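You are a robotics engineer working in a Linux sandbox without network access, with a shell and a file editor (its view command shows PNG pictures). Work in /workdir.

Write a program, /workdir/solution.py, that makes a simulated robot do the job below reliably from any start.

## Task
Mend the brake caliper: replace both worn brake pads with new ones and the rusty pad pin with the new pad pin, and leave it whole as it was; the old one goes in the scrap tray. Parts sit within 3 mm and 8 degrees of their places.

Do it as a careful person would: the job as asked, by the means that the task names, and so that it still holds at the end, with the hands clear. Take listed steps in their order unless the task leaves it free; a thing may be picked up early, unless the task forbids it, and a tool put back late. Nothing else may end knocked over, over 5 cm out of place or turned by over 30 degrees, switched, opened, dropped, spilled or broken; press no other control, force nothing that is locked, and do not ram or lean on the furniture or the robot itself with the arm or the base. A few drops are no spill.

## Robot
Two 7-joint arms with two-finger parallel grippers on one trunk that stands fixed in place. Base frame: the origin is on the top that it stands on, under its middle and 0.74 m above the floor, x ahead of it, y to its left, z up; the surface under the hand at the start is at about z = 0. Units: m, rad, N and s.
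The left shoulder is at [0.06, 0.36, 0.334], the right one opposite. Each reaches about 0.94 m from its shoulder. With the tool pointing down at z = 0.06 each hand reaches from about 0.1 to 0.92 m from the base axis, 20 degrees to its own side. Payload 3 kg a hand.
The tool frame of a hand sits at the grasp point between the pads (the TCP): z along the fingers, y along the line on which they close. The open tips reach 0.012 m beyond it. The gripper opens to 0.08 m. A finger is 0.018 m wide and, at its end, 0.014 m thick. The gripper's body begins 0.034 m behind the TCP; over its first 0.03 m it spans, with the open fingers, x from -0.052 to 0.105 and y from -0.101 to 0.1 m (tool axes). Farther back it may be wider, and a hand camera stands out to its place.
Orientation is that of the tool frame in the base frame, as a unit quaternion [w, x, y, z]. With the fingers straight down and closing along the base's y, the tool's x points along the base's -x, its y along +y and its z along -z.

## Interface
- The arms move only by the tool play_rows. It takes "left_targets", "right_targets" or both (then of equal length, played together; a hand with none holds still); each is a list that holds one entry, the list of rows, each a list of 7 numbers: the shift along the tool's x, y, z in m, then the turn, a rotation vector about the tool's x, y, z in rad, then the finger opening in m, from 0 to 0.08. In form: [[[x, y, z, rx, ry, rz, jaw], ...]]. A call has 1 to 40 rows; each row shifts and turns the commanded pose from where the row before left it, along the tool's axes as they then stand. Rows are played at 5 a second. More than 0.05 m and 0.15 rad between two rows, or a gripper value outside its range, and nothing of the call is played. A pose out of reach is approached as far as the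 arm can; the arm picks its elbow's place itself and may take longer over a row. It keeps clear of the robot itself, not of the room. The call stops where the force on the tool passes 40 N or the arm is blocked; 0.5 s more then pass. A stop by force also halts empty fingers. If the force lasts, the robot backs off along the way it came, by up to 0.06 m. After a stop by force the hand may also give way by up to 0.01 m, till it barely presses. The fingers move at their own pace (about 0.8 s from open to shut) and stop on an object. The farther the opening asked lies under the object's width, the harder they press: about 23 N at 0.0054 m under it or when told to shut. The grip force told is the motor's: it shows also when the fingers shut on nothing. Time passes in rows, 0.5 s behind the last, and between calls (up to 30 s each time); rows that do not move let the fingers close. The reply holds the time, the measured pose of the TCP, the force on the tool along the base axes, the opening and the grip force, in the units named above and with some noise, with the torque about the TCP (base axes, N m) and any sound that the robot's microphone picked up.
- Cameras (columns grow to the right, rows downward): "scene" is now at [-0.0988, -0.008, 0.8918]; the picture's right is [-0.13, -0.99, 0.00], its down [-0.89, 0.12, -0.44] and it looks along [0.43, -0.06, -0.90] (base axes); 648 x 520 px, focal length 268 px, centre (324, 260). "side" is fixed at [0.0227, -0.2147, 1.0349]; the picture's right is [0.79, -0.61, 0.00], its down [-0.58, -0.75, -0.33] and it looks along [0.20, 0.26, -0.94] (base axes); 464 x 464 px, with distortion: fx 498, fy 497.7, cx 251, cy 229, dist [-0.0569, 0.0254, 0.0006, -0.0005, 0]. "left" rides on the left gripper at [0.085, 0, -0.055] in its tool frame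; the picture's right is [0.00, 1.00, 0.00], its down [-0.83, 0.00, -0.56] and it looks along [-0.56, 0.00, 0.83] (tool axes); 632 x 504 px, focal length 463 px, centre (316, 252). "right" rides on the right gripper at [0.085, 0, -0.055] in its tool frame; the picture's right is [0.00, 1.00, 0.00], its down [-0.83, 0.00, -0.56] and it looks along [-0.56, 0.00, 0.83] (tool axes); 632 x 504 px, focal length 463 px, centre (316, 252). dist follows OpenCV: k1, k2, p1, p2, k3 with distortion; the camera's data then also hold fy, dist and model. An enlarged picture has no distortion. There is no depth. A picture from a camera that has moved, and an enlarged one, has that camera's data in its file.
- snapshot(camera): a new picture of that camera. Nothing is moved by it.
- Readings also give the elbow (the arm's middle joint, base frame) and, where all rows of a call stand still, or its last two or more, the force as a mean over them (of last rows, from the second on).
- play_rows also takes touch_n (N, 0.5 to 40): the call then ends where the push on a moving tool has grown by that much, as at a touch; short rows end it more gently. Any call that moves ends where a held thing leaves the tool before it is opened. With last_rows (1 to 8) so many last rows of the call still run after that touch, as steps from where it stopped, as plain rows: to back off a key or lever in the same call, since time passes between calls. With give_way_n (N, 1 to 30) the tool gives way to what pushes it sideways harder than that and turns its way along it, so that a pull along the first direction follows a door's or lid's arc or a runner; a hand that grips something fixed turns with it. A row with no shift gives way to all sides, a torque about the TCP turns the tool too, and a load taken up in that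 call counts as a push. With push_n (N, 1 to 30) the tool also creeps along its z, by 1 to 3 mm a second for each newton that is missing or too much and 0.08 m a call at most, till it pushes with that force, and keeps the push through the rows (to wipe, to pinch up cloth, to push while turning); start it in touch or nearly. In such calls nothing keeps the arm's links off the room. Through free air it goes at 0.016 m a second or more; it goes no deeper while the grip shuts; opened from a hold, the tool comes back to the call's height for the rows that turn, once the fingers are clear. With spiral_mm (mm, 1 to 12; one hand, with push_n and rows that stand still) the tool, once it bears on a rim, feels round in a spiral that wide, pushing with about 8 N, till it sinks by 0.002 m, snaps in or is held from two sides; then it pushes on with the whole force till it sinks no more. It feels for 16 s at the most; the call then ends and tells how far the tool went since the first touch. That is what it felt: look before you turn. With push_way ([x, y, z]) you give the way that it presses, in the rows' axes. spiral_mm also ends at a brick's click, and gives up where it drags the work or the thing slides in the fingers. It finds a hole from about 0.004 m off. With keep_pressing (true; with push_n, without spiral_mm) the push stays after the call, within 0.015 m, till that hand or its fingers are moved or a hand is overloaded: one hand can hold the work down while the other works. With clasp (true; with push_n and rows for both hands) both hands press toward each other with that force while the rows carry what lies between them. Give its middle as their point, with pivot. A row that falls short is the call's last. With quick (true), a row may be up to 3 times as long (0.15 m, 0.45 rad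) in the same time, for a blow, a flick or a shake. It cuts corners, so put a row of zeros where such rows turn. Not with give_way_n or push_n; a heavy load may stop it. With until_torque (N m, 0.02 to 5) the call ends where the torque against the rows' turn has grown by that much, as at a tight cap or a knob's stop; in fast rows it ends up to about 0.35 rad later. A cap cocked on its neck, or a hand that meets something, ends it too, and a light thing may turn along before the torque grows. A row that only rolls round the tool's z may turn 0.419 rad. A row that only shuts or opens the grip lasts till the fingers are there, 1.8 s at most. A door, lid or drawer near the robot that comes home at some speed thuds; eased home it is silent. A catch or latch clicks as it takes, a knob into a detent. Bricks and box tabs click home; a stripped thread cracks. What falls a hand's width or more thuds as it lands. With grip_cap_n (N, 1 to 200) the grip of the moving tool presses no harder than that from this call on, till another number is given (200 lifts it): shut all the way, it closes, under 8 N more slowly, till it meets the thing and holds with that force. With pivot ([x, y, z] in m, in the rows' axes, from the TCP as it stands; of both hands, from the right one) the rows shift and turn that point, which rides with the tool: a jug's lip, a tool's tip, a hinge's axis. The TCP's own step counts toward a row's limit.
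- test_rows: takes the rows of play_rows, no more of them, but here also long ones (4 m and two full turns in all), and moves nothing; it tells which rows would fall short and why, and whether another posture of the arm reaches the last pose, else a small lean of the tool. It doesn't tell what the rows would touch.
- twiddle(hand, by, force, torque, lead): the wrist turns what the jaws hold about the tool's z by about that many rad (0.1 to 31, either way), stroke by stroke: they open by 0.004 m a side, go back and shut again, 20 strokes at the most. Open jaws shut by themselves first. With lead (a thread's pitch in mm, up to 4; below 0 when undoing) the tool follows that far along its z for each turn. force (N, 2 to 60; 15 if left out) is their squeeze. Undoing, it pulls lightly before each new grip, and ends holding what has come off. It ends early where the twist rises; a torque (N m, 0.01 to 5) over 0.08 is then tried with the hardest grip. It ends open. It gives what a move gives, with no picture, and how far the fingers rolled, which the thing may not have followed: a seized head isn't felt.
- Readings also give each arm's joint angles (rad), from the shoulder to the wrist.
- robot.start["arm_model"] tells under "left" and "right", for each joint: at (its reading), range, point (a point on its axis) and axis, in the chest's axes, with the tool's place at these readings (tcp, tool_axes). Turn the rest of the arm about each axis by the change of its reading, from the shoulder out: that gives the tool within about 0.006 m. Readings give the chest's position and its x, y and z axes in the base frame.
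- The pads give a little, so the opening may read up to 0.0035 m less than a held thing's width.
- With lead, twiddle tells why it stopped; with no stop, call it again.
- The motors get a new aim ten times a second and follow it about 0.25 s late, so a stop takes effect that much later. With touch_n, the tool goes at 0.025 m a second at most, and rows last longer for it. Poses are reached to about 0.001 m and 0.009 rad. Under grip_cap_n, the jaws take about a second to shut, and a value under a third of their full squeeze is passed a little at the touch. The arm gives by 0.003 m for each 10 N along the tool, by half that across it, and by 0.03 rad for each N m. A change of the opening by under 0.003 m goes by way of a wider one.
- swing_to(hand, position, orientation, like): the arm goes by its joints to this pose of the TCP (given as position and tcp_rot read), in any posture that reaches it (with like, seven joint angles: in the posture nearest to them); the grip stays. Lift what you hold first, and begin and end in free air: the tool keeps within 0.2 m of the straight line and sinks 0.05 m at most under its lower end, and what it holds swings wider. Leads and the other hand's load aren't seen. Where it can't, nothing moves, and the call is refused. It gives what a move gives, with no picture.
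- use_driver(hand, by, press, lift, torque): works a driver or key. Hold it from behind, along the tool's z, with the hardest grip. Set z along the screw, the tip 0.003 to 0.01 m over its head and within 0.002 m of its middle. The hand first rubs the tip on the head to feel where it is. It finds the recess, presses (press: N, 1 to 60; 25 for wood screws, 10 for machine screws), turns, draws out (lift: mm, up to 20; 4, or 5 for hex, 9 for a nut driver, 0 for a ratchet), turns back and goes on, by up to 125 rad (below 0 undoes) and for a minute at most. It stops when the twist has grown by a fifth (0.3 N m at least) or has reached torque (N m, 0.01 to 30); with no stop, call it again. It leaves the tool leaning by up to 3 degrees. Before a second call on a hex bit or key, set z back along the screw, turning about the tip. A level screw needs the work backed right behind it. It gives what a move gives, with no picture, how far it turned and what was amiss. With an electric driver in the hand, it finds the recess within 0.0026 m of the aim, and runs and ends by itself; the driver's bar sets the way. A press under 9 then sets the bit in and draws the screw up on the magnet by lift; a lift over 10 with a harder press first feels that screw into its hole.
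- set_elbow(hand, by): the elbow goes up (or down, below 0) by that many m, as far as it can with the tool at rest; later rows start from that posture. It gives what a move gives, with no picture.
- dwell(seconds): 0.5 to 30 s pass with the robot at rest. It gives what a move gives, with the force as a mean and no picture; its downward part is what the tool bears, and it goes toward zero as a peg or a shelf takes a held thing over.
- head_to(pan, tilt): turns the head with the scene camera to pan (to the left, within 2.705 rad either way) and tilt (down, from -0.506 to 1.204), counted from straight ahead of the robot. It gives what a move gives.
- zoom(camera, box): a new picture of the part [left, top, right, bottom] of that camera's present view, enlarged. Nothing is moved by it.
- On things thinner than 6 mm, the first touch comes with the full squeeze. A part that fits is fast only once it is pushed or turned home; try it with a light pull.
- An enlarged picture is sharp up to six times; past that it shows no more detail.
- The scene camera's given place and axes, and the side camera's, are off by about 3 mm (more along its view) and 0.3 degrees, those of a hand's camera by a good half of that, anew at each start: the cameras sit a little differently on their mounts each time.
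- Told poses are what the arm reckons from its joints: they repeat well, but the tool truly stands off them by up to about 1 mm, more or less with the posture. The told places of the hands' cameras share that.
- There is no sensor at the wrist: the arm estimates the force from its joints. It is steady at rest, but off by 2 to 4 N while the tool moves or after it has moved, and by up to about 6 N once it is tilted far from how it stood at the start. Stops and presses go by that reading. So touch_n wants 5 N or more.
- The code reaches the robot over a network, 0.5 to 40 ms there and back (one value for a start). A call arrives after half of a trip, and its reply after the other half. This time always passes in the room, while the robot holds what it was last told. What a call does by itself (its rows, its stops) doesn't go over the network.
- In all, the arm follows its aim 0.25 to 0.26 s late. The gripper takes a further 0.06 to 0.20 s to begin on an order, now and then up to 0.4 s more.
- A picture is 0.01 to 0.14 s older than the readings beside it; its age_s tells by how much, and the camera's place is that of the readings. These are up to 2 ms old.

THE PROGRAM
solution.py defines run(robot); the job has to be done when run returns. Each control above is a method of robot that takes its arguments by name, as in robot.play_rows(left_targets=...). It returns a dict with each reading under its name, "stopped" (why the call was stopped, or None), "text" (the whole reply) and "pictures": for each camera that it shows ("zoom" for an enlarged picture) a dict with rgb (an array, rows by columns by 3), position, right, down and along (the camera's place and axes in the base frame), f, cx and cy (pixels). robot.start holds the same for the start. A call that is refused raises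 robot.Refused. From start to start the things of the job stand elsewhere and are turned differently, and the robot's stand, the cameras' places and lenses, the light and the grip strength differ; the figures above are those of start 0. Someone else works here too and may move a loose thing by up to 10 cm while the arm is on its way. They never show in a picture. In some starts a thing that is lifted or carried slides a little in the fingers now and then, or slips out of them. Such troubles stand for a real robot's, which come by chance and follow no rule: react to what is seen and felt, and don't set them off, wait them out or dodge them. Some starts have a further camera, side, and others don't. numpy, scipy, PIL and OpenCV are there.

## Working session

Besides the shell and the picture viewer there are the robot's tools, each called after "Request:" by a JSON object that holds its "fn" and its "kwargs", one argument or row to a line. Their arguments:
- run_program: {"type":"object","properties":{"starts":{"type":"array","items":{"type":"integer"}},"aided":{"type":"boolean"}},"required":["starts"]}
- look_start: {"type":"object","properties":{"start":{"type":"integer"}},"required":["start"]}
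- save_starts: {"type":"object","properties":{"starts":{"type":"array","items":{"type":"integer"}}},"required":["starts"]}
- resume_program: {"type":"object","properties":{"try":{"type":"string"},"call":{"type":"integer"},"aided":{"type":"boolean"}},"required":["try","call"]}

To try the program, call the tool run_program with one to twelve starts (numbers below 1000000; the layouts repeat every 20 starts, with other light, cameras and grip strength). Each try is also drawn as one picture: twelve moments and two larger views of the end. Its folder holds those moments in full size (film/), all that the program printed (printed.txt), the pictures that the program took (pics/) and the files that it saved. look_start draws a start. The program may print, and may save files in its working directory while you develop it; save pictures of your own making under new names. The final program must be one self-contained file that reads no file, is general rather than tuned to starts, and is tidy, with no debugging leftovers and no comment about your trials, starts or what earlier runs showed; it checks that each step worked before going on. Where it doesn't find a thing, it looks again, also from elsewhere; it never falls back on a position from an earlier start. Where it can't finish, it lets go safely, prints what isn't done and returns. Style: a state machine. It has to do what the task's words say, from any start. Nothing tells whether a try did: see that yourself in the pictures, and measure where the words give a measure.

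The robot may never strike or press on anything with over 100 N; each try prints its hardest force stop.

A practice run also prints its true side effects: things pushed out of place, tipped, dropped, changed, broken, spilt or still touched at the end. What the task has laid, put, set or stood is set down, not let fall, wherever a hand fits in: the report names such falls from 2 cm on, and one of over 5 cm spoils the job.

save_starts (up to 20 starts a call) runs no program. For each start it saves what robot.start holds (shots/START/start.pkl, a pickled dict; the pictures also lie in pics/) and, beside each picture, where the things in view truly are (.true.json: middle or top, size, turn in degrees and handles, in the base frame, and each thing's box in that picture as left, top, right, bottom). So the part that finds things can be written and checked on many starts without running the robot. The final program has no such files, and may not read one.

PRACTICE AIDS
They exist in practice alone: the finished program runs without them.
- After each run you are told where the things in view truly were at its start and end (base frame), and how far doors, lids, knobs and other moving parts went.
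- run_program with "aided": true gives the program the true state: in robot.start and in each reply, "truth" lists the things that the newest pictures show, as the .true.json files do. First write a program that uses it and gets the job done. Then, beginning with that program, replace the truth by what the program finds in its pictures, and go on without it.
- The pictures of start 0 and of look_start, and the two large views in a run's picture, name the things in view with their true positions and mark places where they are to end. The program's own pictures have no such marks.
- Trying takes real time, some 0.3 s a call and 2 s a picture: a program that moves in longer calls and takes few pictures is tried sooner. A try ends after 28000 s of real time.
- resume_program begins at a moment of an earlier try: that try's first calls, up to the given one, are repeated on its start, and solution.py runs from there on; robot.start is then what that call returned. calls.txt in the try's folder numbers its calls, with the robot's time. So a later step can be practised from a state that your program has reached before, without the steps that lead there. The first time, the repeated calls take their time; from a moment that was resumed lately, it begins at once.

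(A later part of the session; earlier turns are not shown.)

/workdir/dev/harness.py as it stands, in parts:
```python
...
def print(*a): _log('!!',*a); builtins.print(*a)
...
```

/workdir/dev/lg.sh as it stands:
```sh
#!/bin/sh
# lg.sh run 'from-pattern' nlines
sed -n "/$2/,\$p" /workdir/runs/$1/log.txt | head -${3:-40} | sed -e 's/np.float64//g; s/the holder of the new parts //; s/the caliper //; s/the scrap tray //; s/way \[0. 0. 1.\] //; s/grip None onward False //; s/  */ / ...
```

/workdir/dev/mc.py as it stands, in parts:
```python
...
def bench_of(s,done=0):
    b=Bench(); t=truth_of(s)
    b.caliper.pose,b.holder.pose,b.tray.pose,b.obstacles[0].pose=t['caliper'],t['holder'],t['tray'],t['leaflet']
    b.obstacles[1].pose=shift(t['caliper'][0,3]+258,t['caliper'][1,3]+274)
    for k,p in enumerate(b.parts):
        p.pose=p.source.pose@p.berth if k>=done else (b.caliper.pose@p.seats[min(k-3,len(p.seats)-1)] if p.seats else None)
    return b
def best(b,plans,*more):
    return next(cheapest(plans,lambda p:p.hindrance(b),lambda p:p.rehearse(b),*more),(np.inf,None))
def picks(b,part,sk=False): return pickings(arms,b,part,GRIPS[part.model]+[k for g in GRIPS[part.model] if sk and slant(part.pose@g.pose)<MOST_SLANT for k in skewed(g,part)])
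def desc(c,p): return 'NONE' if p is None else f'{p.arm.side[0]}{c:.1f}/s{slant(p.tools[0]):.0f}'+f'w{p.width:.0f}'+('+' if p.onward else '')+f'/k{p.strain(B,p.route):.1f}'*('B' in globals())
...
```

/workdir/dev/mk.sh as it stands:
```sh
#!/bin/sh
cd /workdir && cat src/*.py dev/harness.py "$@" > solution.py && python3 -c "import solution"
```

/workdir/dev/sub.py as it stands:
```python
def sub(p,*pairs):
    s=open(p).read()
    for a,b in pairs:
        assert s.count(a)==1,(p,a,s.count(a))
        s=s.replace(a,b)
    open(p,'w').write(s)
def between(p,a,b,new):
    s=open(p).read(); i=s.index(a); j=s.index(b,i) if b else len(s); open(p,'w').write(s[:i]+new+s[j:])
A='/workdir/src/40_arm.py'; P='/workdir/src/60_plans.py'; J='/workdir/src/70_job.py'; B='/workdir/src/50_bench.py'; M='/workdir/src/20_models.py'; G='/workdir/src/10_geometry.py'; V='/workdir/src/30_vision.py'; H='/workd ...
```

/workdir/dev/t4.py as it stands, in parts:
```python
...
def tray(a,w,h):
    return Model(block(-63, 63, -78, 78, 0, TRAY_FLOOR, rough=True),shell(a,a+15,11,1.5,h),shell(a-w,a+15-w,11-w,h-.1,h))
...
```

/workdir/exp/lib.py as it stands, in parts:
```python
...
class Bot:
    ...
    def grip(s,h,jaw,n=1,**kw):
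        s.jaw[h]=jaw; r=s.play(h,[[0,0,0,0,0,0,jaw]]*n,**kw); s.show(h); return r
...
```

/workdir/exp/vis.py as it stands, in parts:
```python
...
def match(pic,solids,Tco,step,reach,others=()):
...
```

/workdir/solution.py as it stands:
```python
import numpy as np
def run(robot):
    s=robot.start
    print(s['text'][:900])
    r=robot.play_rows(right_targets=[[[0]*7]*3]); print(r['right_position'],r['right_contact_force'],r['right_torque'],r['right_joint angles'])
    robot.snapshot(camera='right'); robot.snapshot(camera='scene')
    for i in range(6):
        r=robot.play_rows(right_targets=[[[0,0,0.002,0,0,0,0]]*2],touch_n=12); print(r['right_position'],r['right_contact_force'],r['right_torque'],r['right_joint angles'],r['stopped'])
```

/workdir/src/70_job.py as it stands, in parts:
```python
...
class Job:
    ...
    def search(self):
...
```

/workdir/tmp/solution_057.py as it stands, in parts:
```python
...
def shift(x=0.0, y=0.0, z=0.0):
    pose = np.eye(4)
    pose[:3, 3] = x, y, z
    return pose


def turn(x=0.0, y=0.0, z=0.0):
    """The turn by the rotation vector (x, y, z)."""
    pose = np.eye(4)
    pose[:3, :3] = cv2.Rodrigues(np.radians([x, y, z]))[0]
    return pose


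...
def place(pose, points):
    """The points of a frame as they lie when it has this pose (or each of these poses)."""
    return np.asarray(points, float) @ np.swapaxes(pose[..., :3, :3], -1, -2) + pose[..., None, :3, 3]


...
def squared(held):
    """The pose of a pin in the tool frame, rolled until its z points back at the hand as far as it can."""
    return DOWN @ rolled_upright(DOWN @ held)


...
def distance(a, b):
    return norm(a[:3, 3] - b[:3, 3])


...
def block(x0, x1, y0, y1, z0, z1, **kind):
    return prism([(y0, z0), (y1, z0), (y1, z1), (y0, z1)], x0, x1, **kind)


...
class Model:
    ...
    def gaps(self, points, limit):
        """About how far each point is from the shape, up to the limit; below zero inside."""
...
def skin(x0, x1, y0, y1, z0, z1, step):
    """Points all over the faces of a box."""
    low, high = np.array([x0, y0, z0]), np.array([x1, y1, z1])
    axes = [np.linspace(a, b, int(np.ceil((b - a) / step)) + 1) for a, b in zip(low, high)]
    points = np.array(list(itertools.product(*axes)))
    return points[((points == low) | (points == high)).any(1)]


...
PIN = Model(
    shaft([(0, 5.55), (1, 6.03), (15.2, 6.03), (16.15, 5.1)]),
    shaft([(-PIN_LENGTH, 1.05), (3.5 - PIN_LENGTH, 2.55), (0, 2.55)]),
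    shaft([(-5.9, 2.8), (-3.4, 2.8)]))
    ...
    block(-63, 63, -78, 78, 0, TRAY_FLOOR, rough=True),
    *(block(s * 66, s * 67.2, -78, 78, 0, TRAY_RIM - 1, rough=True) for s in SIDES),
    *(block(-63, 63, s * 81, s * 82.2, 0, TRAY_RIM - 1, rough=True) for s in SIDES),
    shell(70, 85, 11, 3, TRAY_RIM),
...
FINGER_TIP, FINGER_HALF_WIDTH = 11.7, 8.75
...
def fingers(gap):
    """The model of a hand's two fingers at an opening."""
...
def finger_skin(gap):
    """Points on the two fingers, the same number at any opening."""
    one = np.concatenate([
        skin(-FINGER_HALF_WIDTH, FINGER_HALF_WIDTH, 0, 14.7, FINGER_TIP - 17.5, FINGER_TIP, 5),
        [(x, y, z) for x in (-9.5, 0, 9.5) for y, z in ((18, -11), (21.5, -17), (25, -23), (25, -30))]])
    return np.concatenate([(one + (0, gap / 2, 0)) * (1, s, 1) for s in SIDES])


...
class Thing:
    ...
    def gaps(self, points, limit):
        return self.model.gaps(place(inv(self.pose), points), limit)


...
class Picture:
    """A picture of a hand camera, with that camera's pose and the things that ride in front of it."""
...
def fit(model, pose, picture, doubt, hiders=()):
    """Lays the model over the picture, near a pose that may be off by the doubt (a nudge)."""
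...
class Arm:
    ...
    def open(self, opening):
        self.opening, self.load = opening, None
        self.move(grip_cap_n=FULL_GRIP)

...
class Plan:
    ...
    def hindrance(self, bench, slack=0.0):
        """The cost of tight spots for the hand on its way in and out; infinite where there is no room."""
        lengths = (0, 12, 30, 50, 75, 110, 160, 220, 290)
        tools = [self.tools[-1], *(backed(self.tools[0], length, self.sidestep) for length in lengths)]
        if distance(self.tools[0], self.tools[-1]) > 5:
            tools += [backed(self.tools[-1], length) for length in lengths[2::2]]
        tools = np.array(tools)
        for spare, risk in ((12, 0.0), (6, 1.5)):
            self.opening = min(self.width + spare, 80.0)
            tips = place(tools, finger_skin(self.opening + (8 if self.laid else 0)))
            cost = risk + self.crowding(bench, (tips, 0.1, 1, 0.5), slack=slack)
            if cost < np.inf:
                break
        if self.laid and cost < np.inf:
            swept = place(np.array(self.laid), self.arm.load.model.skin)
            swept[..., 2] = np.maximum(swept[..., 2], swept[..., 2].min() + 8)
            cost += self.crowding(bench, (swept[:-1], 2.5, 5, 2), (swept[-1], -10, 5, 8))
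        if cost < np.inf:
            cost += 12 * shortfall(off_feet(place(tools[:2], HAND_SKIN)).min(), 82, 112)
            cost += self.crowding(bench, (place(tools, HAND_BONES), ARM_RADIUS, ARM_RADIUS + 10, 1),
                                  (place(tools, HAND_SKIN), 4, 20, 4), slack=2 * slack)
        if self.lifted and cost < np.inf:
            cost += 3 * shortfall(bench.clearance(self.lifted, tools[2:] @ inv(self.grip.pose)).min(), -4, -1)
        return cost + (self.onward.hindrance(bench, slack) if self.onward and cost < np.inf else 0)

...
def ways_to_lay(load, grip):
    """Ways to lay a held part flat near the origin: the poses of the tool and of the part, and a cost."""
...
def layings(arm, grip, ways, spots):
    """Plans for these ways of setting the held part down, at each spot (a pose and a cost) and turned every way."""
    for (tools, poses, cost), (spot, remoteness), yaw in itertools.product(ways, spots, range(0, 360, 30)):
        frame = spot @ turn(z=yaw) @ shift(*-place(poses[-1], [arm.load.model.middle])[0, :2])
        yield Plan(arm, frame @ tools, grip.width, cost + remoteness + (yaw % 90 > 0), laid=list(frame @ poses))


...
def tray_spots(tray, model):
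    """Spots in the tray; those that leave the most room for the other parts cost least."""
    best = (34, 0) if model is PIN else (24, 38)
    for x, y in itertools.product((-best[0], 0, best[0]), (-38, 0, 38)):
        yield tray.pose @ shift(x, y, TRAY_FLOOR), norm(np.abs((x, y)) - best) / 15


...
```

View /workdir/dev/out.png

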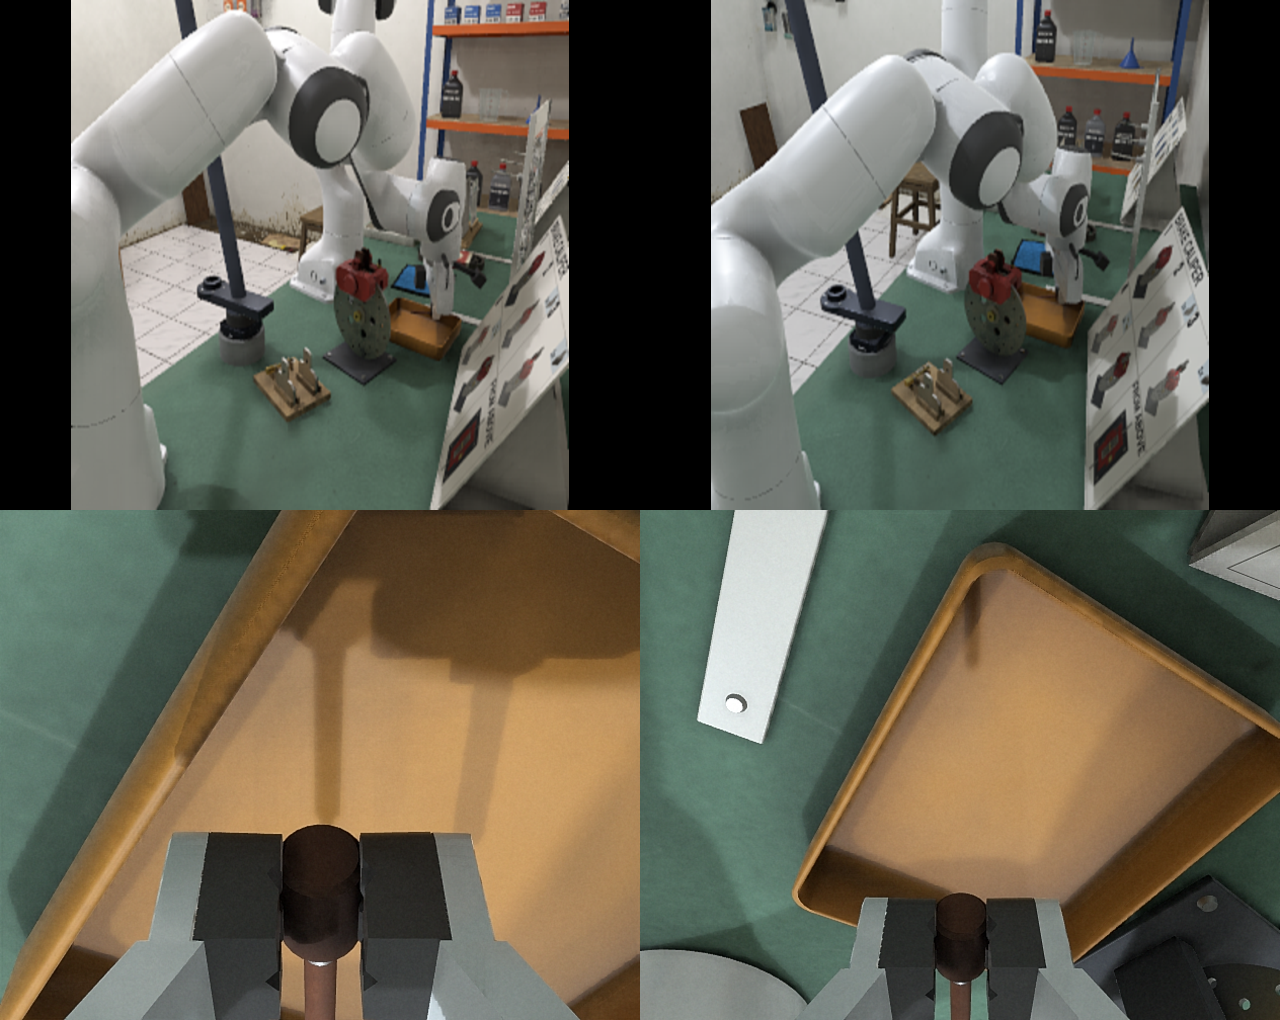

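Request:
{"fn": "resume_program", "kwargs": {
  "try": "057_start134",
  "call": 62
}}

```text
start 134: the program ran to its end; ended at 82 s after 9 calls; force stops 0; side effects: brake old pin is still touched; brake scrap is still touched; picture: runs/058_start134/film.png
truly, at the start (base frame, m): new brake pad middle [0.173, -0.075, 0.044], turned -113.0 degrees; new brake pad middle [0.193, -0.029, 0.044], turned -113.0 degrees; new pad pin middle [0.124, -0.029, 0.027], turned 18.0 degrees; worn brake pad middle [0.233, 0.103, 0.168], turned -105.0 degrees; worn brake pad middle [0.237, 0.117, 0.168], turned 75.0 degrees; rusty pad pin middle [0.233, 0.104, 0.181], turned -105.0 degrees; scrap tray top [0.31, 0.263, 0.004], turned -94.0 degrees; brake leaflet middle [0.541, 0.064, 0.133], turned -83.0 degrees
truly, at the end (base frame, m): new brake pad middle [0.173, -0.075, 0.044], turned -113.0 degrees; new brake pad middle [0.193, -0.029, 0.044], turned -113.0 degrees; new pad pin middle [0.124, -0.029, 0.027], turned 18.0 degrees; worn brake pad middle [0.233, 0.103, 0.168], turned -105.0 degrees; worn brake pad middle [0.237, 0.117, 0.168], turned 75.0 degrees; rusty pad pin middle [0.316, 0.295, 0.01], turned 116.0 degrees; scrap tray top [0.311, 0.267, 0.004], turned -94.0 degrees; scrap tray middle [0.311, 0.267, 0.015], turned -94.0 degrees; duster middle [0.25, 0.515, 0.004], its own corners [[0.168, 0.588, 0.004], [0.176, 0.436, 0.003], [0.328, 0.447, 0.003], [0.319, 0.598, 0.005]], 100% lying open; brake leaflet middle [0.541, 0.064, 0.133], turned -83.0 degrees; red belt pack middle [0.279, 0.691, 0.011], turned -86.0 degrees; pad holder middle [0.16, -0.042, 0.014], turned -113.0 degrees
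t: 75.2
left_position: [-0.0991, 0.7967, 0.7396]
left_tcp_rot: [-0.001, 0.819, -0.574, 0.0]
left_contact_force: [0.8, -1.5, -0.4]
left_torque: [0.22, 0.18, 0.2]
left_finger_gap: 0.06
left_grasp_force: 0.1
left_joint angles: [-1.735, 0.262, -0.319, 0.543, 0.117, 2.344, -0.044]
left_elbow: [0.009, 0.5109, 0.6189]
right_position: [0.3398, 0.3072, 0.0412]
right_tcp_rot: [-0.003, 0.976, 0.219, 0.0]
right_contact_force: [0.1, 0.4, -0.8]
right_torque: [-0.21, 0.15, -0.01]
right_finger_gap: 0.0105
right_grasp_force: 32.4
right_joint angles: [0.874, 0.979, 0.387, 1.401, -0.428, 0.841, -2.19]
right_elbow: [0.2321, -0.1061, 0.4468]
right joints allow a turn about the tool's z of: [4.887, -1.571]
chest position: [-0.0001, -0.0001, 0.3341]
chest axes: [[1.0, 0.0, 0.0], [0.0, 1.0, 0.0], [0.0, 0.0, 1.0]]
stopped in row 8 (right hand): the force on the tool changed by as much as was asked; the commanded
[0.3404, 0.3063, 0.0411] [0.0, 0.9, -0.6] [-0.28, 0.25, 0.04] [0.873, 0.977, 0.387, 1.405, -0.429, 0.84, -2.192]
[0.3394, 0.3057, 0.0374] [-0.6, 0.5, 0.1] [-0.21, 0.15, 0.13] [0.874, 0.983, 0.386, 1.407, -0.431, 0.833, -2.189] None
[0.3396, 0.3061, 0.0336] [-0.6, -0.2, 0.3] [-0.08, -0.01, 0.03] [0.876, 0.991, 0.384, 1.401, -0.433, 0.829, -2.189] None
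[0.3394, 0.306, 0.0296] [-0.4, -0.7, 1.9] [0.05, 0.08, 0.04] [0.876, 0.998, 0.382, 1.398, -0.435, 0.826, -2.189] None
[0.3396, 0.3061, 0.0252] [-1.3, -1.2, 0.2] [0.0, 0.04, -0.02] [0.88, 1.009, 0.379, 1.393, -0.436, 0.82, -2.187] None
[0.3399, 0.3063, 0.0222] [-1.1, -3.3, 2.1] [0.13, 0.01, 0.04] [0.881, 1.019, 0.379, 1.379, -0.436, 0.833, -2.19] None
[0.34, 0.3066, 0.0193] [0.1, -3.1, 5.0] [0.1, 0.04, 0.04] [0.883, 1.025, 0.377, 1.377, -0.438, 0.826, -2.189] None
```

```bash
cd /workdir && cat > dev/wall.py <<'E'
import sys,importlib.util,pickle,numpy as np
def load(p):
    s=importlib.util.spec_from_file_location('m'+str(abs(hash(p))),p); m=importlib.util.module_from_spec(s); sys.modules[s.name]=m; s.loader.exec_module(m); return m
for p in sys.argv[1:]:
    S=load(p); tray=S.Thing('t',S.TRAY,np.eye(4)); rng=np.random.default_rng(0); miss=n=0
    for k in range(6000):
        T=S.shift(rng.uniform(30,70),0,17)@S.turn(z=30*rng.integers(12))@S.DOWN
        pts=S.place(T,S.finger_skin(32)); low=pts[pts[:,2]<20]; h=len(low)//2
        if any(f[:,0].min()<66 and f[:,0].max()>67.5 for f in (low[:h],low[h:])):
            n+=1; miss+=tray.gaps(pts,1).min()>=0.1
    print(p,'finger on the wall:',n,'not noticed:',miss)
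E
python3 dev/wall.py tmp/solution_057.py
cd dev && python3 - <<'E'
from sub import *
sub(M,("block(s * 66, s * 67.2, -78, 78,","block(s * 66, s * 69.2, -78, 78,"),
("block(-63, 63, s * 81, s * 82.2,","block(-63, 63, s * 81, s * 84.2,"),
('''    """Points on the two fingers, the same number at any opening."""''','''    """Points on the two fingers, the same number at any opening. No wall fits between those on the tips."""'''),
("""FINGER_TIP - 17.5, FINGER_TIP, 5),
""","""FINGER_TIP - 17.5, FINGER_TIP, 5),
        skin(-6.55, 6.55, 2.45, 12.25, FINGER_TIP, FINGER_TIP, 5),
"""))
sub(P,("""            tips = place(tools, finger_skin(self.opening + (8 if self.laid else 0)))
""","""            gaps = (self.arm.gap, self.opening + 8) if self.laid else (self.opening,)
            tips = [place(tools, finger_skin(gap)) for gap in gaps]
"""))
E
cd .. && cat src/*.py > solution.py && awk 'length>120' solution.py; python3 dev/wall.py solution.py; sed -n 1,60p dev/mc.py
```

```text
tmp/solution_057.py finger on the wall: 2786 not noticed: 917
solution.py finger on the wall: 2786 not noticed: 0
exec(open('/workdir/dev/show.py').read().split("if __name__")[0])
class R: start=pickle.load(open('/workdir/shots/0/start.pkl','rb'))
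arms=[Arm(R,'right'),Arm(R,'left')]
for a in arms: a.aim=a.ready; a.parked=True
def bench_of(s,done=0):
    b=Bench(); t=truth_of(s)
    b.caliper.pose,b.holder.pose,b.tray.pose,b.obstacles[0].pose=t['caliper'],t['holder'],t['tray'],t['leaflet']
    b.obstacles[1].pose=shift(t['caliper'][0,3]+258,t['caliper'][1,3]+274)
    for k,p in enumerate(b.parts):
        p.pose=p.source.pose@p.berth if k>=done else (b.caliper.pose@p.seats[min(k-3,len(p.seats)-1)] if p.seats else None)
    return b
def best(b,plans,*more):
    return next(cheapest(plans,lambda p:p.hindrance(b),lambda p:p.rehearse(b),*more),(np.inf,None))
def picks(b,part,sk=False): return pickings(arms,b,part,GRIPS[part.model]+[k for g in GRIPS[part.model] if sk and slant(part.pose@g.pose)<MOST_SLANT for k in skewed(g,part)])
def desc(c,p): return 'NONE' if p is None else f'{p.arm.side[0]}{c:.1f}/s{slant(p.tools[0]):.0f}'+f'w{p.width:.0f}'+('+' if p.onward else '')+f'/k{p.strain(B,p.route):.1f}'*('B' in globals())
def why(b,p,label=''):
    tools=np.array([p.tools[-1], *(backed(p.tools[0], back, p.sidestep) for back in (0, 12, 30, 60, 100, 150, 210, 290))])
    def worst(pts,lim):
        pts=np.array(pts); n=pts.shape[1]; pts=pts.reshape(-1,3)
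        r=[(t.model.gaps(place(inv(t.pose),pts),lim),t.name) for t in b.others()]+[(pts[:,2],'    table'),(PARKED_ARM.gaps(place(inv(p.arm.neighbour.pose),pts),lim),'    neigh')]
        g,nm=min(r,key=lambda x:x[0].min()); i=g.argmin()
        return f'{g.min():.0f} {nm[4:12]}@{i//n}.{i%n} {pts[i].round()}'
    h=p.arm.linkage.follow(READY_ANGLES,[p.arm.ready]+p.arm.route(p.arm.ready,p.visit()[0],300)+p.visit())
    print(label,p.arm.side[0],f'c{p.cost:.1f} h{p.hindrance(b):.1f} slant {slant(p.tools[0]):.0f} z',p.tools[0][:3,2],f'roll {p.arm.posture(p.tools[0])[1]:.0f}','F',worst(place(tools,finger_skin(p.width+6)),5),'H',worst(place(tools,HAND_SKIN),20),'B',None if h is None else (worst([p.arm.linkage.bones(q) for q in h],90),np.abs(h[:,None]-p.arm.linkage.limits).min((0,1))))
def bench_at(d):
    b=Bench()
    for t,p in zip(b.things,d['bench']): t.pose=p
    return b
```

```bash
cd /workdir && head -12 dev/show.py | cut -c1-200; cat > dev/wall2.py <<'E'
import sys,glob
exec(open('dev/wall.py').read().split('for p in sys.argv')[0])
O,N=load('tmp/solution_057.py'),load('solution.py'); D=[]
for f in sorted(glob.glob('runs/048*/log.pkl'))[:8]:
    P,F=pickle.load(open(f,'rb'))
    for name,pics,p0,p1,m,v,w,doubt in F:
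        if name=='TRAY' and w>0.4:
            d=P[pics[0]]; r=[]
            for S in (O,N):
                pic=S.Picture(dict(rgb=S.cv2.imdecode(d['jpg'],1),f=d['f'],cx=d['cx'],cy=d['cy']),d['pose'],[S.Thing('f',S.fingers(d['gap']),d['tool'])])
                r.append(S.fit(S.TRAY,p0,pic,doubt))
            D.append((r[1].weight-r[0].weight,r[1].extent/r[0].extent,N.distance(r[0].pose,r[1].pose)))
D=np.array(D); print(len(D),'weight change, extent ratio, shift: min',D.min(0).round(3),'mean',D.mean(0).round(3),'max',D.max(0).round(3))
E
python3 dev/wall2.py
cat > dev/wall3.py <<'E'
exec(open('/workdir/dev/mc.py').read())
import time
for s in range(20):
    out=[]
    for k in (0,1):
        b=bench_of(s,k); part=b.parts[k]; c,p=best(b,picks(b,part)); a=p.arm
        held=inv(p.grip.pose); a.load=Thing('x',part.model,squared(held) if part.model is PIN else held); part.pose=None
        a.readings=dict(a.readings); a.readings[a.side+'_finger_gap']=(p.grip.width-1)/1000
        t=time.process_time(); c,q=best(b,layings(a,p.grip,ways_to_lay(a.load,p.grip),tray_spots(b.tray,part.model)))
        out.append(desc(c,q)+f' cpu {time.process_time()-t:.1f}'); a.load=None
    print(s,out,flush=True)
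E
timeout 560 python3 dev/wall3.py
```

```text
# usage: show.py run pic pic ...   draws the last fits of those pictures
exec(open('/workdir/dev/common.py').read())
M=dict(PAD=PAD,PIN=PIN,CALIPER=CALIPER,HOLDER=HOLDER,TRAY=TRAY,LEAFLET=LEAFLET,RACK=RACK)
def load(run):
    return pickle.load(open(sorted(glob.glob(f'/workdir/runs/{run}*/log.pkl'),key=len)[0],'rb'))
def pic_of(d,fg=True,ld=False):
    p=Picture(dict(rgb=cv2.imdecode(d['jpg'],1),f=d['f'],cx=d['cx'],cy=d['cy']),d['pose'])
    p.foreground=[Thing('f',fingers(d['gap']),d['tool'])] if fg else []
    if ld and d['load']: p.foreground.append(Thing('l',M[d['load'][0]],d['tool']@d['load'][1]))
    return p
if __name__=='__main__':
    P,F=load(sys.argv[1]); ims=[]
174 weight change, extent ratio, shift: min [0. 1. 0.] mean [0. 1. 0.] max [0. 1. 0.]Traceback (most recent call last):
  File "/workdir/dev/wall3.py", line 10, in <module>
    out.append(desc(c,q)+f' cpu {time.process_time()-t:.1f}'); a.load=None
               ~~~~^^^^^
  File "<string>", line 15, in desc
NameError: name 'B' is not defined. Did you mean: 'b'?
```

```bash
cd /workdir && sed -i 's/b=bench_of(s,k);/B=b=bench_of(s,k);/' dev/wall3.py && timeout 570 python3 dev/wall3.py
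```

```text
0 ['l11.9/s0w12/k4.0 cpu 5.9', 'r2.7/s20w22/k0.0 cpu 2.7']
1 ['l2.3/s0w12/k0.0 cpu 0.9', 'l2.9/s12w22/k0.0 cpu 3.1']
2 ['r4.3/s0w12/k1.5 cpu 4.1', 'r2.9/s12w22/k0.0 cpu 2.1']
3 ['r4.7/s0w12/k1.9 cpu 2.7', 'r4.7/s20w22/k2.1 cpu 4.2']
4 ['l6.9/s0w12/k0.0 cpu 2.1', 'r2.6/s20w22/k0.0 cpu 3.0']
5 ['l3.5/s0w12/k0.1 cpu 0.4', 'r2.9/s12w22/k0.0 cpu 2.4']
6 ['l2.3/s0w12/k0.0 cpu 0.8', 'l2.6/s20w22/k0.0 cpu 2.2']
7 ['l2.7/s0w12/k0.1 cpu 0.7', 'l2.6/s20w22/k0.0 cpu 2.0']
8 ['l2.9/s0w12/k0.0 cpu 0.5', 'r2.6/s20w22/k0.0 cpu 2.4']
9 ['r5.8/s0w12/k0.1 cpu 3.0', 'r5.8/s12w22/k2.9 cpu 5.5']
10 ['l7.7/s0w12/k0.8 cpu 2.5', 'r2.6/s20w22/k0.0 cpu 3.5']
11 ['r7.1/s0w12/k3.9 cpu 3.3', 'r4.3/s20w22/k0.0 cpu 3.2']
12 ['r5.6/s0w12/k3.3 cpu 3.7', 'r4.0/s20w22/k0.0 cpu 3.1']
13 ['l3.7/s0w12/k0.1 cpu 1.2', 'r2.6/s20w22/k0.0 cpu 2.6']
14 ['r4.9/s0w12/k2.6 cpu 4.1', 'r2.7/s20w22/k0.1 cpu 1.8']
15 ['r3.1/s0w12/k0.4 cpu 1.4', 'r2.9/s12w22/k0.0 cpu 2.4']
16 ['l11.5/s0w12/k4.0 cpu 5.7', 'r2.6/s20w22/k0.0 cpu 3.7']
17 ['r3.9/s0w12/k0.8 cpu 2.6', 'r2.6/s20w22/k0.0 cpu 1.9']
18 ['r5.1/s0w12/k2.8 cpu 3.2', 'r2.7/s20w22/k0.1 cpu 1.6']
19 ['r3.9/s0w12/k0.3 cpu 2.5', 'r2.9/s12w22/k0.0 cpu 2.6']
```

```bash
cd /workdir && dev/mk.sh
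```

```text
(no output)
```

Request:
{"fn": "run_program", "kwargs": {
  "starts": [137,138,139,140,141,143,148,149,151,152,154,156]
}}

```text
start 137: the program ran to its end; ended at 348 s after 274 calls; force stops 0; side effects: none; picture: runs/059_start137/film.png
truly, at the start (base frame, m): new brake pad middle [0.191, -0.144, 0.044], turned -100.0 degrees; new brake pad middle [0.2, -0.095, 0.044], turned -100.0 degrees; new pad pin middle [0.133, -0.11, 0.027], turned 30.0 degrees; worn brake pad middle [0.233, 0.003, 0.168], turned -105.0 degrees; worn brake pad middle [0.237, 0.017, 0.168], turned 75.0 degrees; rusty pad pin middle [0.233, 0.004, 0.181], turned -105.0 degrees; scrap tray top [0.197, 0.201, 0.004], turned -66.0 degrees; brake leaflet middle [0.53, -0.047, 0.133], turned -89.0 degrees
truly, at the end (base frame, m): new brake pad middle [0.233, 0.004, 0.168], turned -105.0 degrees; new brake pad middle [0.237, 0.017, 0.168], turned 75.0 degrees; new pad pin middle [0.233, 0.004, 0.181], turned -2.0 degrees; worn brake pad middle [0.241, 0.194, 0.009], turned 114.0 degrees; worn brake pad middle [0.17, 0.163, 0.009], turned 21.0 degrees; rusty pad pin middle [0.182, 0.235, 0.009], turned 40.0 degrees; scrap tray top [0.197, 0.201, 0.004], turned -66.0 degrees
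Done: the new pads and the new pin are in the caliper, the old ones in the scrap tray.

start 138: the program ran to its end; ended at 364 s after 275 calls; force stops 0; side effects: none; picture: runs/059_start138/film.png
truly, at the start (base frame, m): new brake pad middle [0.269, -0.214, 0.044], turned -112.0 degrees; new brake pad middle [0.288, -0.168, 0.044], turned -112.0 degrees; new pad pin middle [0.219, -0.169, 0.027], turned 13.0 degrees; worn brake pad middle [0.233, 0.003, 0.168], turned -105.0 degrees; worn brake pad middle [0.237, 0.017, 0.168], turned 75.0 degrees; rusty pad pin middle [0.233, 0.004, 0.181], turned -105.0 degrees; scrap tray top [0.166, 0.183, 0.004], turned -90.0 degrees; brake leaflet middle [0.497, -0.055, 0.133], turned -87.0 degrees
truly, at the end (base frame, m): new brake pad middle [0.234, 0.004, 0.168], turned -105.0 degrees; new brake pad middle [0.237, 0.016, 0.168], turned 75.0 degrees; new pad pin middle [0.233, 0.004, 0.181], turned -31.0 degrees; worn brake pad middle [0.204, 0.156, 0.009], turned 93.0 degrees; worn brake pad middle [0.127, 0.209, 0.009], turned -89.0 degrees; rusty pad pin middle [0.205, 0.217, 0.009], turned 73.0 degrees; scrap tray top [0.166, 0.183, 0.004], turned -90.0 degrees
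Done: the new pads and the new pin are in the caliper, the old ones in the scrap tray.

start 139: the program ran to its end; ended at 338 s after 274 calls; force stops 0; side effects: none; picture: runs/059_start139/film.png
truly, at the start (base frame, m): new brake pad middle [0.377, -0.101, 0.044], turned -86.0 degrees; new brake pad middle [0.374, -0.051, 0.044], turned -86.0 degrees; new pad pin middle [0.313, -0.081, 0.027], turned 43.0 degrees; worn brake pad middle [0.283, 0.053, 0.168], turned -105.0 degrees; worn brake pad middle [0.287, 0.067, 0.168], turned 75.0 degrees; rusty pad pin middle [0.283, 0.054, 0.181], turned -105.0 degrees; scrap tray top [0.308, 0.222, 0.004], turned -112.0 degrees; brake leaflet middle [0.607, 0.023, 0.133], turned -94.0 degrees; scrap tray middle [0.308, 0.222, 0.015], turned -112.0 degrees
truly, at the end (base frame, m): new brake pad middle [0.283, 0.053, 0.168], turned -105.0 degrees; new brake pad middle [0.287, 0.066, 0.168], turned 75.0 degrees; new pad pin middle [0.283, 0.054, 0.181], turned -176.0 degrees; worn brake pad middle [0.352, 0.231, 0.009], turned 67.0 degrees; worn brake pad middle [0.263, 0.213, 0.009], turned 69.0 degrees; rusty pad pin middle [0.321, 0.255, 0.009], turned -129.0 degrees; scrap tray top [0.308, 0.222, 0.004], turned -112.0 degrees
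Done: the new pads and the new pin are in the caliper, the old ones in the scrap tray.

start 140: the program ran to its end; ended at 568 s after 408 calls; force stops 0; side effects: none; picture: runs/059_start140/film.png
truly, at the start (base frame, m): new brake pad middle [0.229, -0.221, 0.044], turned -68.0 degrees; new brake pad middle [0.211, -0.175, 0.044], turned -68.0 degrees; new pad pin middle [0.162, -0.223, 0.027], turned 57.0 degrees; worn brake pad middle [0.233, -0.047, 0.168], turned -105.0 degrees; worn brake pad middle [0.237, -0.033, 0.168], turned 75.0 degrees; rusty pad pin middle [0.233, -0.046, 0.181], turned -105.0 degrees; scrap tray top [0.188, 0.125, 0.004], turned -80.0 degrees; brake leaflet middle [0.452, -0.155, 0.133], turned -97.0 degrees
truly, at the end (base frame, m): new brake pad middle [0.233, -0.046, 0.168], turned -105.0 degrees; new brake pad middle [0.237, -0.034, 0.168], turned 75.0 degrees; new pad pin middle [0.233, -0.046, 0.181], turned -18.0 degrees; worn brake pad middle [0.146, 0.144, 0.009], turned 176.0 degrees; worn brake pad middle [0.154, 0.091, 0.011], turned -81.0 degrees; rusty pad pin middle [0.222, 0.136, 0.009], turned -28.0 degrees; scrap tray top [0.188, 0.125, 0.004], turned -80.0 degrees
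SCRAP, the second worn pad: it has slid in the fingers
DRAW_OUT, the first new pad: it slipped out of the fingers
Done: the new pads and the new pin are in the caliper, the old ones in the scrap tray.

start 141: the program ran to its end; ended at 345 s after 275 calls; force stops 0; side effects: none; picture: runs/059_start141/film.png
truly, at the start (base frame, m): new brake pad middle [0.185, -0.202, 0.044], turned -71.0 degrees; new brake pad middle [0.169, -0.154, 0.044], turned -71.0 degrees; new pad pin middle [0.118, -0.199, 0.027], turned 54.0 degrees; worn brake pad middle [0.283, -0.097, 0.168], turned -105.0 degrees; worn brake pad middle [0.287, -0.083, 0.168], turned 75.0 degrees; rusty pad pin middle [0.283, -0.096, 0.181], turned -105.0 degrees; scrap tray top [0.319, 0.064, 0.004], turned -88.0 degrees; brake leaflet middle [0.566, -0.204, 0.133], turned -102.0 degrees
truly, at the end (base frame, m): new brake pad middle [0.287, -0.083, 0.168], turned 75.0 degrees; new brake pad middle [0.284, -0.097, 0.168], turned -105.0 degrees; new pad pin middle [0.283, -0.096, 0.181], turned -68.0 degrees; worn brake pad middle [0.282, 0.037, 0.009], turned 91.0 degrees; worn brake pad middle [0.357, 0.039, 0.009], turned 92.0 degrees; rusty pad pin middle [0.316, 0.096, 0.009], turned 51.0 degrees; scrap tray top [0.319, 0.064, 0.004], turned -88.0 degrees
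Done: the new pads and the new pin are in the caliper, the old ones in the scrap tray.

start 143: the program ran to its end; ended at 398 s after 308 calls; force stops 0; side effects: none; picture: runs/059_start143/film.png
truly, at the start (base frame, m): new brake pad middle [0.19, -0.114, 0.044], turned -105.0 degrees; new brake pad middle [0.203, -0.066, 0.044], turned -105.0 degrees; new pad pin middle [0.136, -0.075, 0.027], turned 25.0 degrees; worn brake pad middle [0.233, 0.053, 0.168], turned -105.0 degrees; worn brake pad middle [0.237, 0.067, 0.168], turned 75.0 degrees; rusty pad pin middle [0.233, 0.054, 0.181], turned -105.0 degrees; scrap tray top [0.225, 0.222, 0.004], turned -102.0 degrees; brake leaflet middle [0.483, -0.004, 0.133], turned -87.0 degrees
truly, at the end (base frame, m): new brake pad middle [0.234, 0.053, 0.168], turned -105.0 degrees; new brake pad middle [0.237, 0.067, 0.168], turned 75.0 degrees; new pad pin middle [0.233, 0.054, 0.181], turned -37.0 degrees; worn brake pad middle [0.226, 0.225, 0.009], turned 37.0 degrees; worn brake pad middle [0.184, 0.264, 0.014], turned -10.0 degrees; rusty pad pin middle [0.232, 0.26, 0.009], turned 62.0 degrees; scrap tray top [0.226, 0.225, 0.004], turned -102.0 degrees
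Done: the new pads and the new pin are in the caliper, the old ones in the scrap tray.

start 148: the program ran to its end; ended at 375 s after 280 calls; force stops 0; side effects: none; picture: runs/059_start148/film.png
truly, at the start (base frame, m): new brake pad middle [0.229, -0.105, 0.044], turned -109.0 degrees; new brake pad middle [0.245, -0.058, 0.044], turned -109.0 degrees; new pad pin middle [0.177, -0.063, 0.027], turned 21.0 degrees; worn brake pad middle [0.283, 0.053, 0.168], turned -105.0 degrees; worn brake pad middle [0.287, 0.067, 0.168], turned 75.0 degrees; rusty pad pin middle [0.283, 0.054, 0.181], turned -105.0 degrees; scrap tray top [0.359, 0.227, 0.004], turned -99.0 degrees; scrap tray middle [0.359, 0.227, 0.015], turned -99.0 degrees; brake leaflet middle [0.598, -0.023, 0.133], turned -81.0 degrees
truly, at the end (base frame, m): new brake pad middle [0.283, 0.053, 0.168], turned -105.0 degrees; new brake pad middle [0.287, 0.067, 0.168], turned 75.0 degrees; new pad pin middle [0.283, 0.054, 0.181], turned -17.0 degrees; worn brake pad middle [0.393, 0.197, 0.009], turned 82.0 degrees; worn brake pad middle [0.322, 0.233, 0.009], turned 84.0 degrees; rusty pad pin middle [0.363, 0.262, 0.009], turned 69.0 degrees; scrap tray top [0.359, 0.228, 0.004], turned -98.0 degrees
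Done: the new pads and the new pin are in the caliper, the old ones in the scrap tray.

start 149: the program ran to its end; ended at 389 s after 281 calls; force stops 0; side effects: none; picture: runs/059_start149/film.png
truly, at the start (base frame, m): new brake pad middle [0.215, -0.123, 0.044], turned -105.0 degrees; new brake pad middle [0.228, -0.075, 0.044], turned -105.0 degrees; new pad pin middle [0.16, -0.084, 0.027], turned 26.0 degrees; worn brake pad middle [0.283, 0.053, 0.168], turned -105.0 degrees; worn brake pad middle [0.287, 0.067, 0.168], turned 75.0 degrees; rusty pad pin middle [0.283, 0.054, 0.181], turned -105.0 degrees; scrap tray top [0.166, 0.194, 0.004], turned -72.0 degrees; brake leaflet middle [0.531, -0.029, 0.133], turned -103.0 degrees
truly, at the end (base frame, m): new brake pad middle [0.284, 0.054, 0.168], turned -105.0 degrees; new brake pad middle [0.287, 0.067, 0.168], turned 75.0 degrees; new pad pin middle [0.283, 0.054, 0.181], turned 169.0 degrees; worn brake pad middle [0.12, 0.208, 0.009], turned -67.0 degrees; worn brake pad middle [0.135, 0.158, 0.009], turned -72.0 degrees; rusty pad pin middle [0.178, 0.167, 0.009], turned 9.0 degrees; scrap tray top [0.166, 0.194, 0.004], turned -72.0 degrees
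Done: the new pads and the new pin are in the caliper, the old ones in the scrap tray.

start 151: the program ran to its end; ended at 464 s after 333 calls; force stops 0; side effects: none; picture: runs/059_start151/film.png
truly, at the start (base frame, m): new brake pad middle [0.168, -0.064, 0.044], turned -105.0 degrees; new brake pad middle [0.181, -0.016, 0.044], turned -105.0 degrees; new pad pin middle [0.114, -0.026, 0.027], turned 21.0 degrees; worn brake pad middle [0.283, 0.053, 0.168], turned -105.0 degrees; worn brake pad middle [0.287, 0.067, 0.168], turned 75.0 degrees; rusty pad pin middle [0.283, 0.054, 0.181], turned -105.0 degrees; scrap tray top [0.192, 0.198, 0.004], turned -70.0 degrees; brake leaflet middle [0.481, -0.048, 0.133], turned -96.0 degrees
truly, at the end (base frame, m): new brake pad middle [0.284, 0.053, 0.168], turned -105.0 degrees; new brake pad middle [0.287, 0.066, 0.168], turned 75.0 degrees; new pad pin middle [0.283, 0.054, 0.181], turned -14.0 degrees; worn brake pad middle [0.226, 0.212, 0.009], turned 19.0 degrees; worn brake pad middle [0.173, 0.168, 0.017], turned -166.0 degrees; rusty pad pin middle [0.162, 0.155, 0.01], turned 9.0 degrees; scrap tray top [0.192, 0.198, 0.004], turned -70.0 degrees
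Done: the new pads and the new pin are in the caliper, the old ones in the scrap tray.

start 152: the program ran to its end; ended at 438 s after 322 calls; force stops 0; side effects: none; picture: runs/059_start152/film.png
truly, at the start (base frame, m): new brake pad middle [0.255, -0.153, 0.044], turned -124.0 degrees; new brake pad middle [0.283, -0.112, 0.044], turned -124.0 degrees; new pad pin middle [0.216, -0.098, 0.027], turned 1.0 degrees; worn brake pad middle [0.283, 0.053, 0.168], turned -105.0 degrees; worn brake pad middle [0.287, 0.067, 0.168], turned 75.0 degrees; rusty pad pin middle [0.283, 0.054, 0.181], turned -105.0 degrees; scrap tray top [0.24, 0.222, 0.004], turned -69.0 degrees; brake leaflet middle [0.501, 0.05, 0.133], turned -84.0 degrees
truly, at the end (base frame, m): new brake pad middle [0.284, 0.054, 0.168], turned -105.0 degrees; new brake pad middle [0.287, 0.066, 0.168], turned 75.0 degrees; new pad pin middle [0.283, 0.054, 0.181], turned -20.0 degrees; worn brake pad middle [0.283, 0.214, 0.009], turned 21.0 degrees; worn brake pad middle [0.201, 0.208, 0.009], turned 20.0 degrees; rusty pad pin middle [0.224, 0.252, 0.009], turned 71.0 degrees; scrap tray top [0.24, 0.222, 0.004], turned -69.0 degrees
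DRAW_OUT, the second new pad: it slipped out of the fingers
Done: the new pads and the new pin are in the caliper, the old ones in the scrap tray.

start 154: the program ran to its end; ended at 424 s after 348 calls; force stops 0; side effects: none; picture: runs/059_start154/film.png
truly, at the start (base frame, m): new brake pad middle [0.173, -0.075, 0.044], turned -113.0 degrees; new brake pad middle [0.193, -0.029, 0.044], turned -113.0 degrees; new pad pin middle [0.124, -0.029, 0.027], turned 18.0 degrees; worn brake pad middle [0.233, 0.103, 0.168], turned -105.0 degrees; worn brake pad middle [0.237, 0.117, 0.168], turned 75.0 degrees; rusty pad pin middle [0.233, 0.104, 0.181], turned -105.0 degrees; scrap tray top [0.31, 0.263, 0.004], turned -94.0 degrees; brake leaflet middle [0.541, 0.064, 0.133], turned -83.0 degrees
truly, at the end (base frame, m): new brake pad middle [0.233, 0.103, 0.168], turned -105.0 degrees; new brake pad middle [0.237, 0.116, 0.168], turned 75.0 degrees; new pad pin middle [0.233, 0.104, 0.181], turned -13.0 degrees; worn brake pad middle [0.273, 0.289, 0.009], turned -5.0 degrees; worn brake pad middle [0.343, 0.235, 0.009], turned -21.0 degrees; rusty pad pin middle [0.327, 0.313, 0.009], turned 63.0 degrees; scrap tray top [0.31, 0.263, 0.004], turned -94.0 degrees
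SET_ASIDE, the new pin: it slipped out of the fingers
Done: the new pads and the new pin are in the caliper, the old ones in the scrap tray.

start 156: the program ran to its end; ended at 338 s after 275 calls; force stops 0; side effects: none; picture: runs/059_start156/film.png
truly, at the start (base frame, m): new brake pad middle [0.379, -0.218, 0.044], turned -89.0 degrees; new brake pad middle [0.378, -0.168, 0.044], turned -89.0 degrees; new pad pin middle [0.316, -0.195, 0.027], turned 36.0 degrees; worn brake pad middle [0.283, -0.047, 0.168], turned -105.0 degrees; worn brake pad middle [0.287, -0.033, 0.168], turned 75.0 degrees; rusty pad pin middle [0.283, -0.046, 0.181], turned -105.0 degrees; scrap tray top [0.237, 0.163, 0.004], turned -64.0 degrees; brake leaflet middle [0.596, -0.07, 0.133], turned -85.0 degrees
truly, at the end (base frame, m): new brake pad middle [0.283, -0.047, 0.168], turned -105.0 degrees; new brake pad middle [0.287, -0.033, 0.168], turned 75.0 degrees; new pad pin middle [0.283, -0.046, 0.181], turned 164.0 degrees; worn brake pad middle [0.212, 0.122, 0.009], turned 117.0 degrees; worn brake pad middle [0.279, 0.155, 0.009], turned 11.0 degrees; rusty pad pin middle [0.223, 0.196, 0.009], turned 69.0 degrees; scrap tray top [0.237, 0.163, 0.004], turned -64.0 degrees
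Done: the new pads and the new pin are in the caliper, the old ones in the scrap tray.
```

```bash
cd /workdir && cat > dev/touch.py <<'E'
import sys,glob,re,numpy as np
for f in sorted(glob.glob(f'runs/{sys.argv[1]}*/log.txt')):
    st=''; mb=0
    for l in open(f):
        m=re.match(r'\[(\d+)s call \d+\] (\w+) (.*) (\d+)MB',l)
        if m: st=m[2]+' '+m[3][4:]; mb=int(m[4])
        g=re.search(r'p \[([^\]]*)\] F \[([^\]]*)\]',l)
        if g:
            F=np.array(g[2].split(),float); n=np.linalg.norm(F)
            if ('TOUCH' in l or n>10) and not st.startswith('FIT_PIN'): print(f[9:17],st,l.split()[1],'p',' '.join(g[1].split()),'F',F,'TOUCH'*('TOUCH' in l))
        if 'UNEXPECTED' in l: print(f,l)
    print(f[9:17],'peak',mb,'MB')
E
python3 dev/touch.py 059; dev/lg.sh 059_start143 'SCRAP the second' 12 180; dev/lg.sh 059_start151 'SCRAP the second' 12 180
```

```text
start137 peak 264 MB
start138 peak 264 MB
start139 peak 264 MB
start140 peak 264 MB
start141 peak 263 MB
start143 peak 265 MB
start148 peak 265 MB
start149 SCRAP rusty pin 77.9 p 185.6 194.8 18.2 F [ 1.  -2.1 11.5] 
start149 peak 265 MB
start151 SCRAP rusty pin 77.9 p 172.7 181.6 18.4 F [-1.5 -3.   9.8] 
start151 peak 264 MB
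start152 peak 264 MB
start154 peak 265 MB
start156 peak 265 MB
[151s call 123] SCRAP the second worn pad 265MB
 plan right cost 8.7+3.2 at [202. 254.1 49.2] head 168 slant 45 roll -96 strain 0.0 route 0.3 step 0 tests 1 cpu 5.6
 see_load [-1.5 0. -15.1 0.1 -0.1 179.7] PAD True w 0.59 m 0.59 v 0.95 pic [33] d [0.1 0. -0. 0. 0.3 0. ] at [192.3 256.4 72.2]
 r 168.8 {'touch_n': 12.0} p [201.8 254.5 52.4] F [-0.6 -0.2 1.9] gap 21.4 42.9 []
 r 170.1 {'touch_n': 12.0} p [201.8 254.7 49.2] F [-0.3 -1.1 3.1] gap 21.4 42.5 []
 r 171.1 G p [201.7 254.7 48.2] F [-0.6 -0.7 1. ] gap 34.3 0.1 []
 plan right cost 2.2+0.0 at [270.3 247. 309.9] head 177 slant 30 roll -109 strain 0.0 route 0.3 step 0 tests 1
 hunt_fixture TRAY True w 0.74 m 0.74 v 1.00 pic [35] d [0. -0.1 0.3 -0. -0. -0. ] at [225.8 224.7 -0.4] cpu 0.3
 confirm the second worn pad PAD False w 0.21 m 0.21 v 1.00 pic [36] d [-8.7 6.7 -4. -0.9 7.5 3. ] at [204.4 260.4 14.3]
[178s call 141] SEARCH the second worn pad 265MB
 plan right cost 2.0+0.0 at [208.2 -103.7 311.1] head -178 slant 29 roll -85 strain 0.0 route 0.3 step 0 tests 1
 hunt_fixture HOLDER True w 0.57 m 0.57 v 1.00 pic [38] d [0.1 0.1 -0.1 -0. -0. -0.1] at [172. -83. 0.4] cpu 0.4
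[161s call 125] SCRAP the second worn pad 264MB
 plan right cost 8.7+4.1 at [157.6 159.9 50.6] head 20 slant 45 roll 1 strain 3.8 route 0.3 step 0 tests 1 cpu 6.8
 see_load [-2.2 -0. -14.7 0.9 0. 179.9] PAD True w 0.53 m 0.53 v 0.97 pic [33] d [-0.3 0. 0.1 0. 0.1 -0.2] at [165.9 163.5 73.3]
 r 179.9 {'touch_n': 12.0} p [157.3 160.5 55. ] F [0.6 -1.6 0.3] gap 21.5 27.9 []
 r 181.2 {'touch_n': 12.0} p [157.4 160.3 50.2] F [0.3 -1.1 1.5] gap 21.5 28.0 []
 r 182.1 G p [157.4 160.3 50.2] F [0. -1.2 1.8] gap 33.7 0.1 []
 plan right cost 2.4+0.0 at [155.1 177.6 312.4] head 62 slant 29 roll 99 strain 0.6 route 0.3 step 0 tests 1 cpu 0.2
 hunt_fixture TRAY True w 0.75 m 0.75 v 1.00 pic [35] d [-0. 0.1 0.5 0. 0. -0. ] at [192.2 197.5 0.1] cpu 0.3
 confirm the second worn pad PAD True w 0.55 m 0.56 v 0.95 pic [36] d [-7.8 -3.1 -8.5 5.7 -14.5 0.4] at [158.7 163. 13.9]
[189s call 143] APPROACH the first new pad 264MB
 swing right -1.92 off [0.2 -0. -0.3 0. 0.1 -0. -0. ] None
 plan left cost 4.0+0.0 at [168.2 -66.9 76.5] head -15 slant 0 roll -74 strain 0.0 route 0.3 step 0 grip (4, 4, True) onward True tests 1 cpu 3.3
```

```bash
cd /workdir && python3 - <<'E'
import pickle,cv2,numpy as np
rows=[]
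for r in ('059_start143','059_start151'):
    P,F=pickle.load(open(f'runs/{r}/log.pkl','rb'))
    ins=lambda n:[f[1][0] for f in F if f[0]==n and P[f[1][0]]['tag']=='inspect']
    idx=[ins('TRAY')[-1],ins('CALIPER')[-1],ins('PIN')[0]]
    rows.append(np.hstack([cv2.resize(cv2.imdecode(P[i]['jpg'],1),(500,400)) for i in idx]))
cv2.imwrite('dev/out.png',np.vstack(rows)[...,::-1])
E
```

```text
(no output)
```

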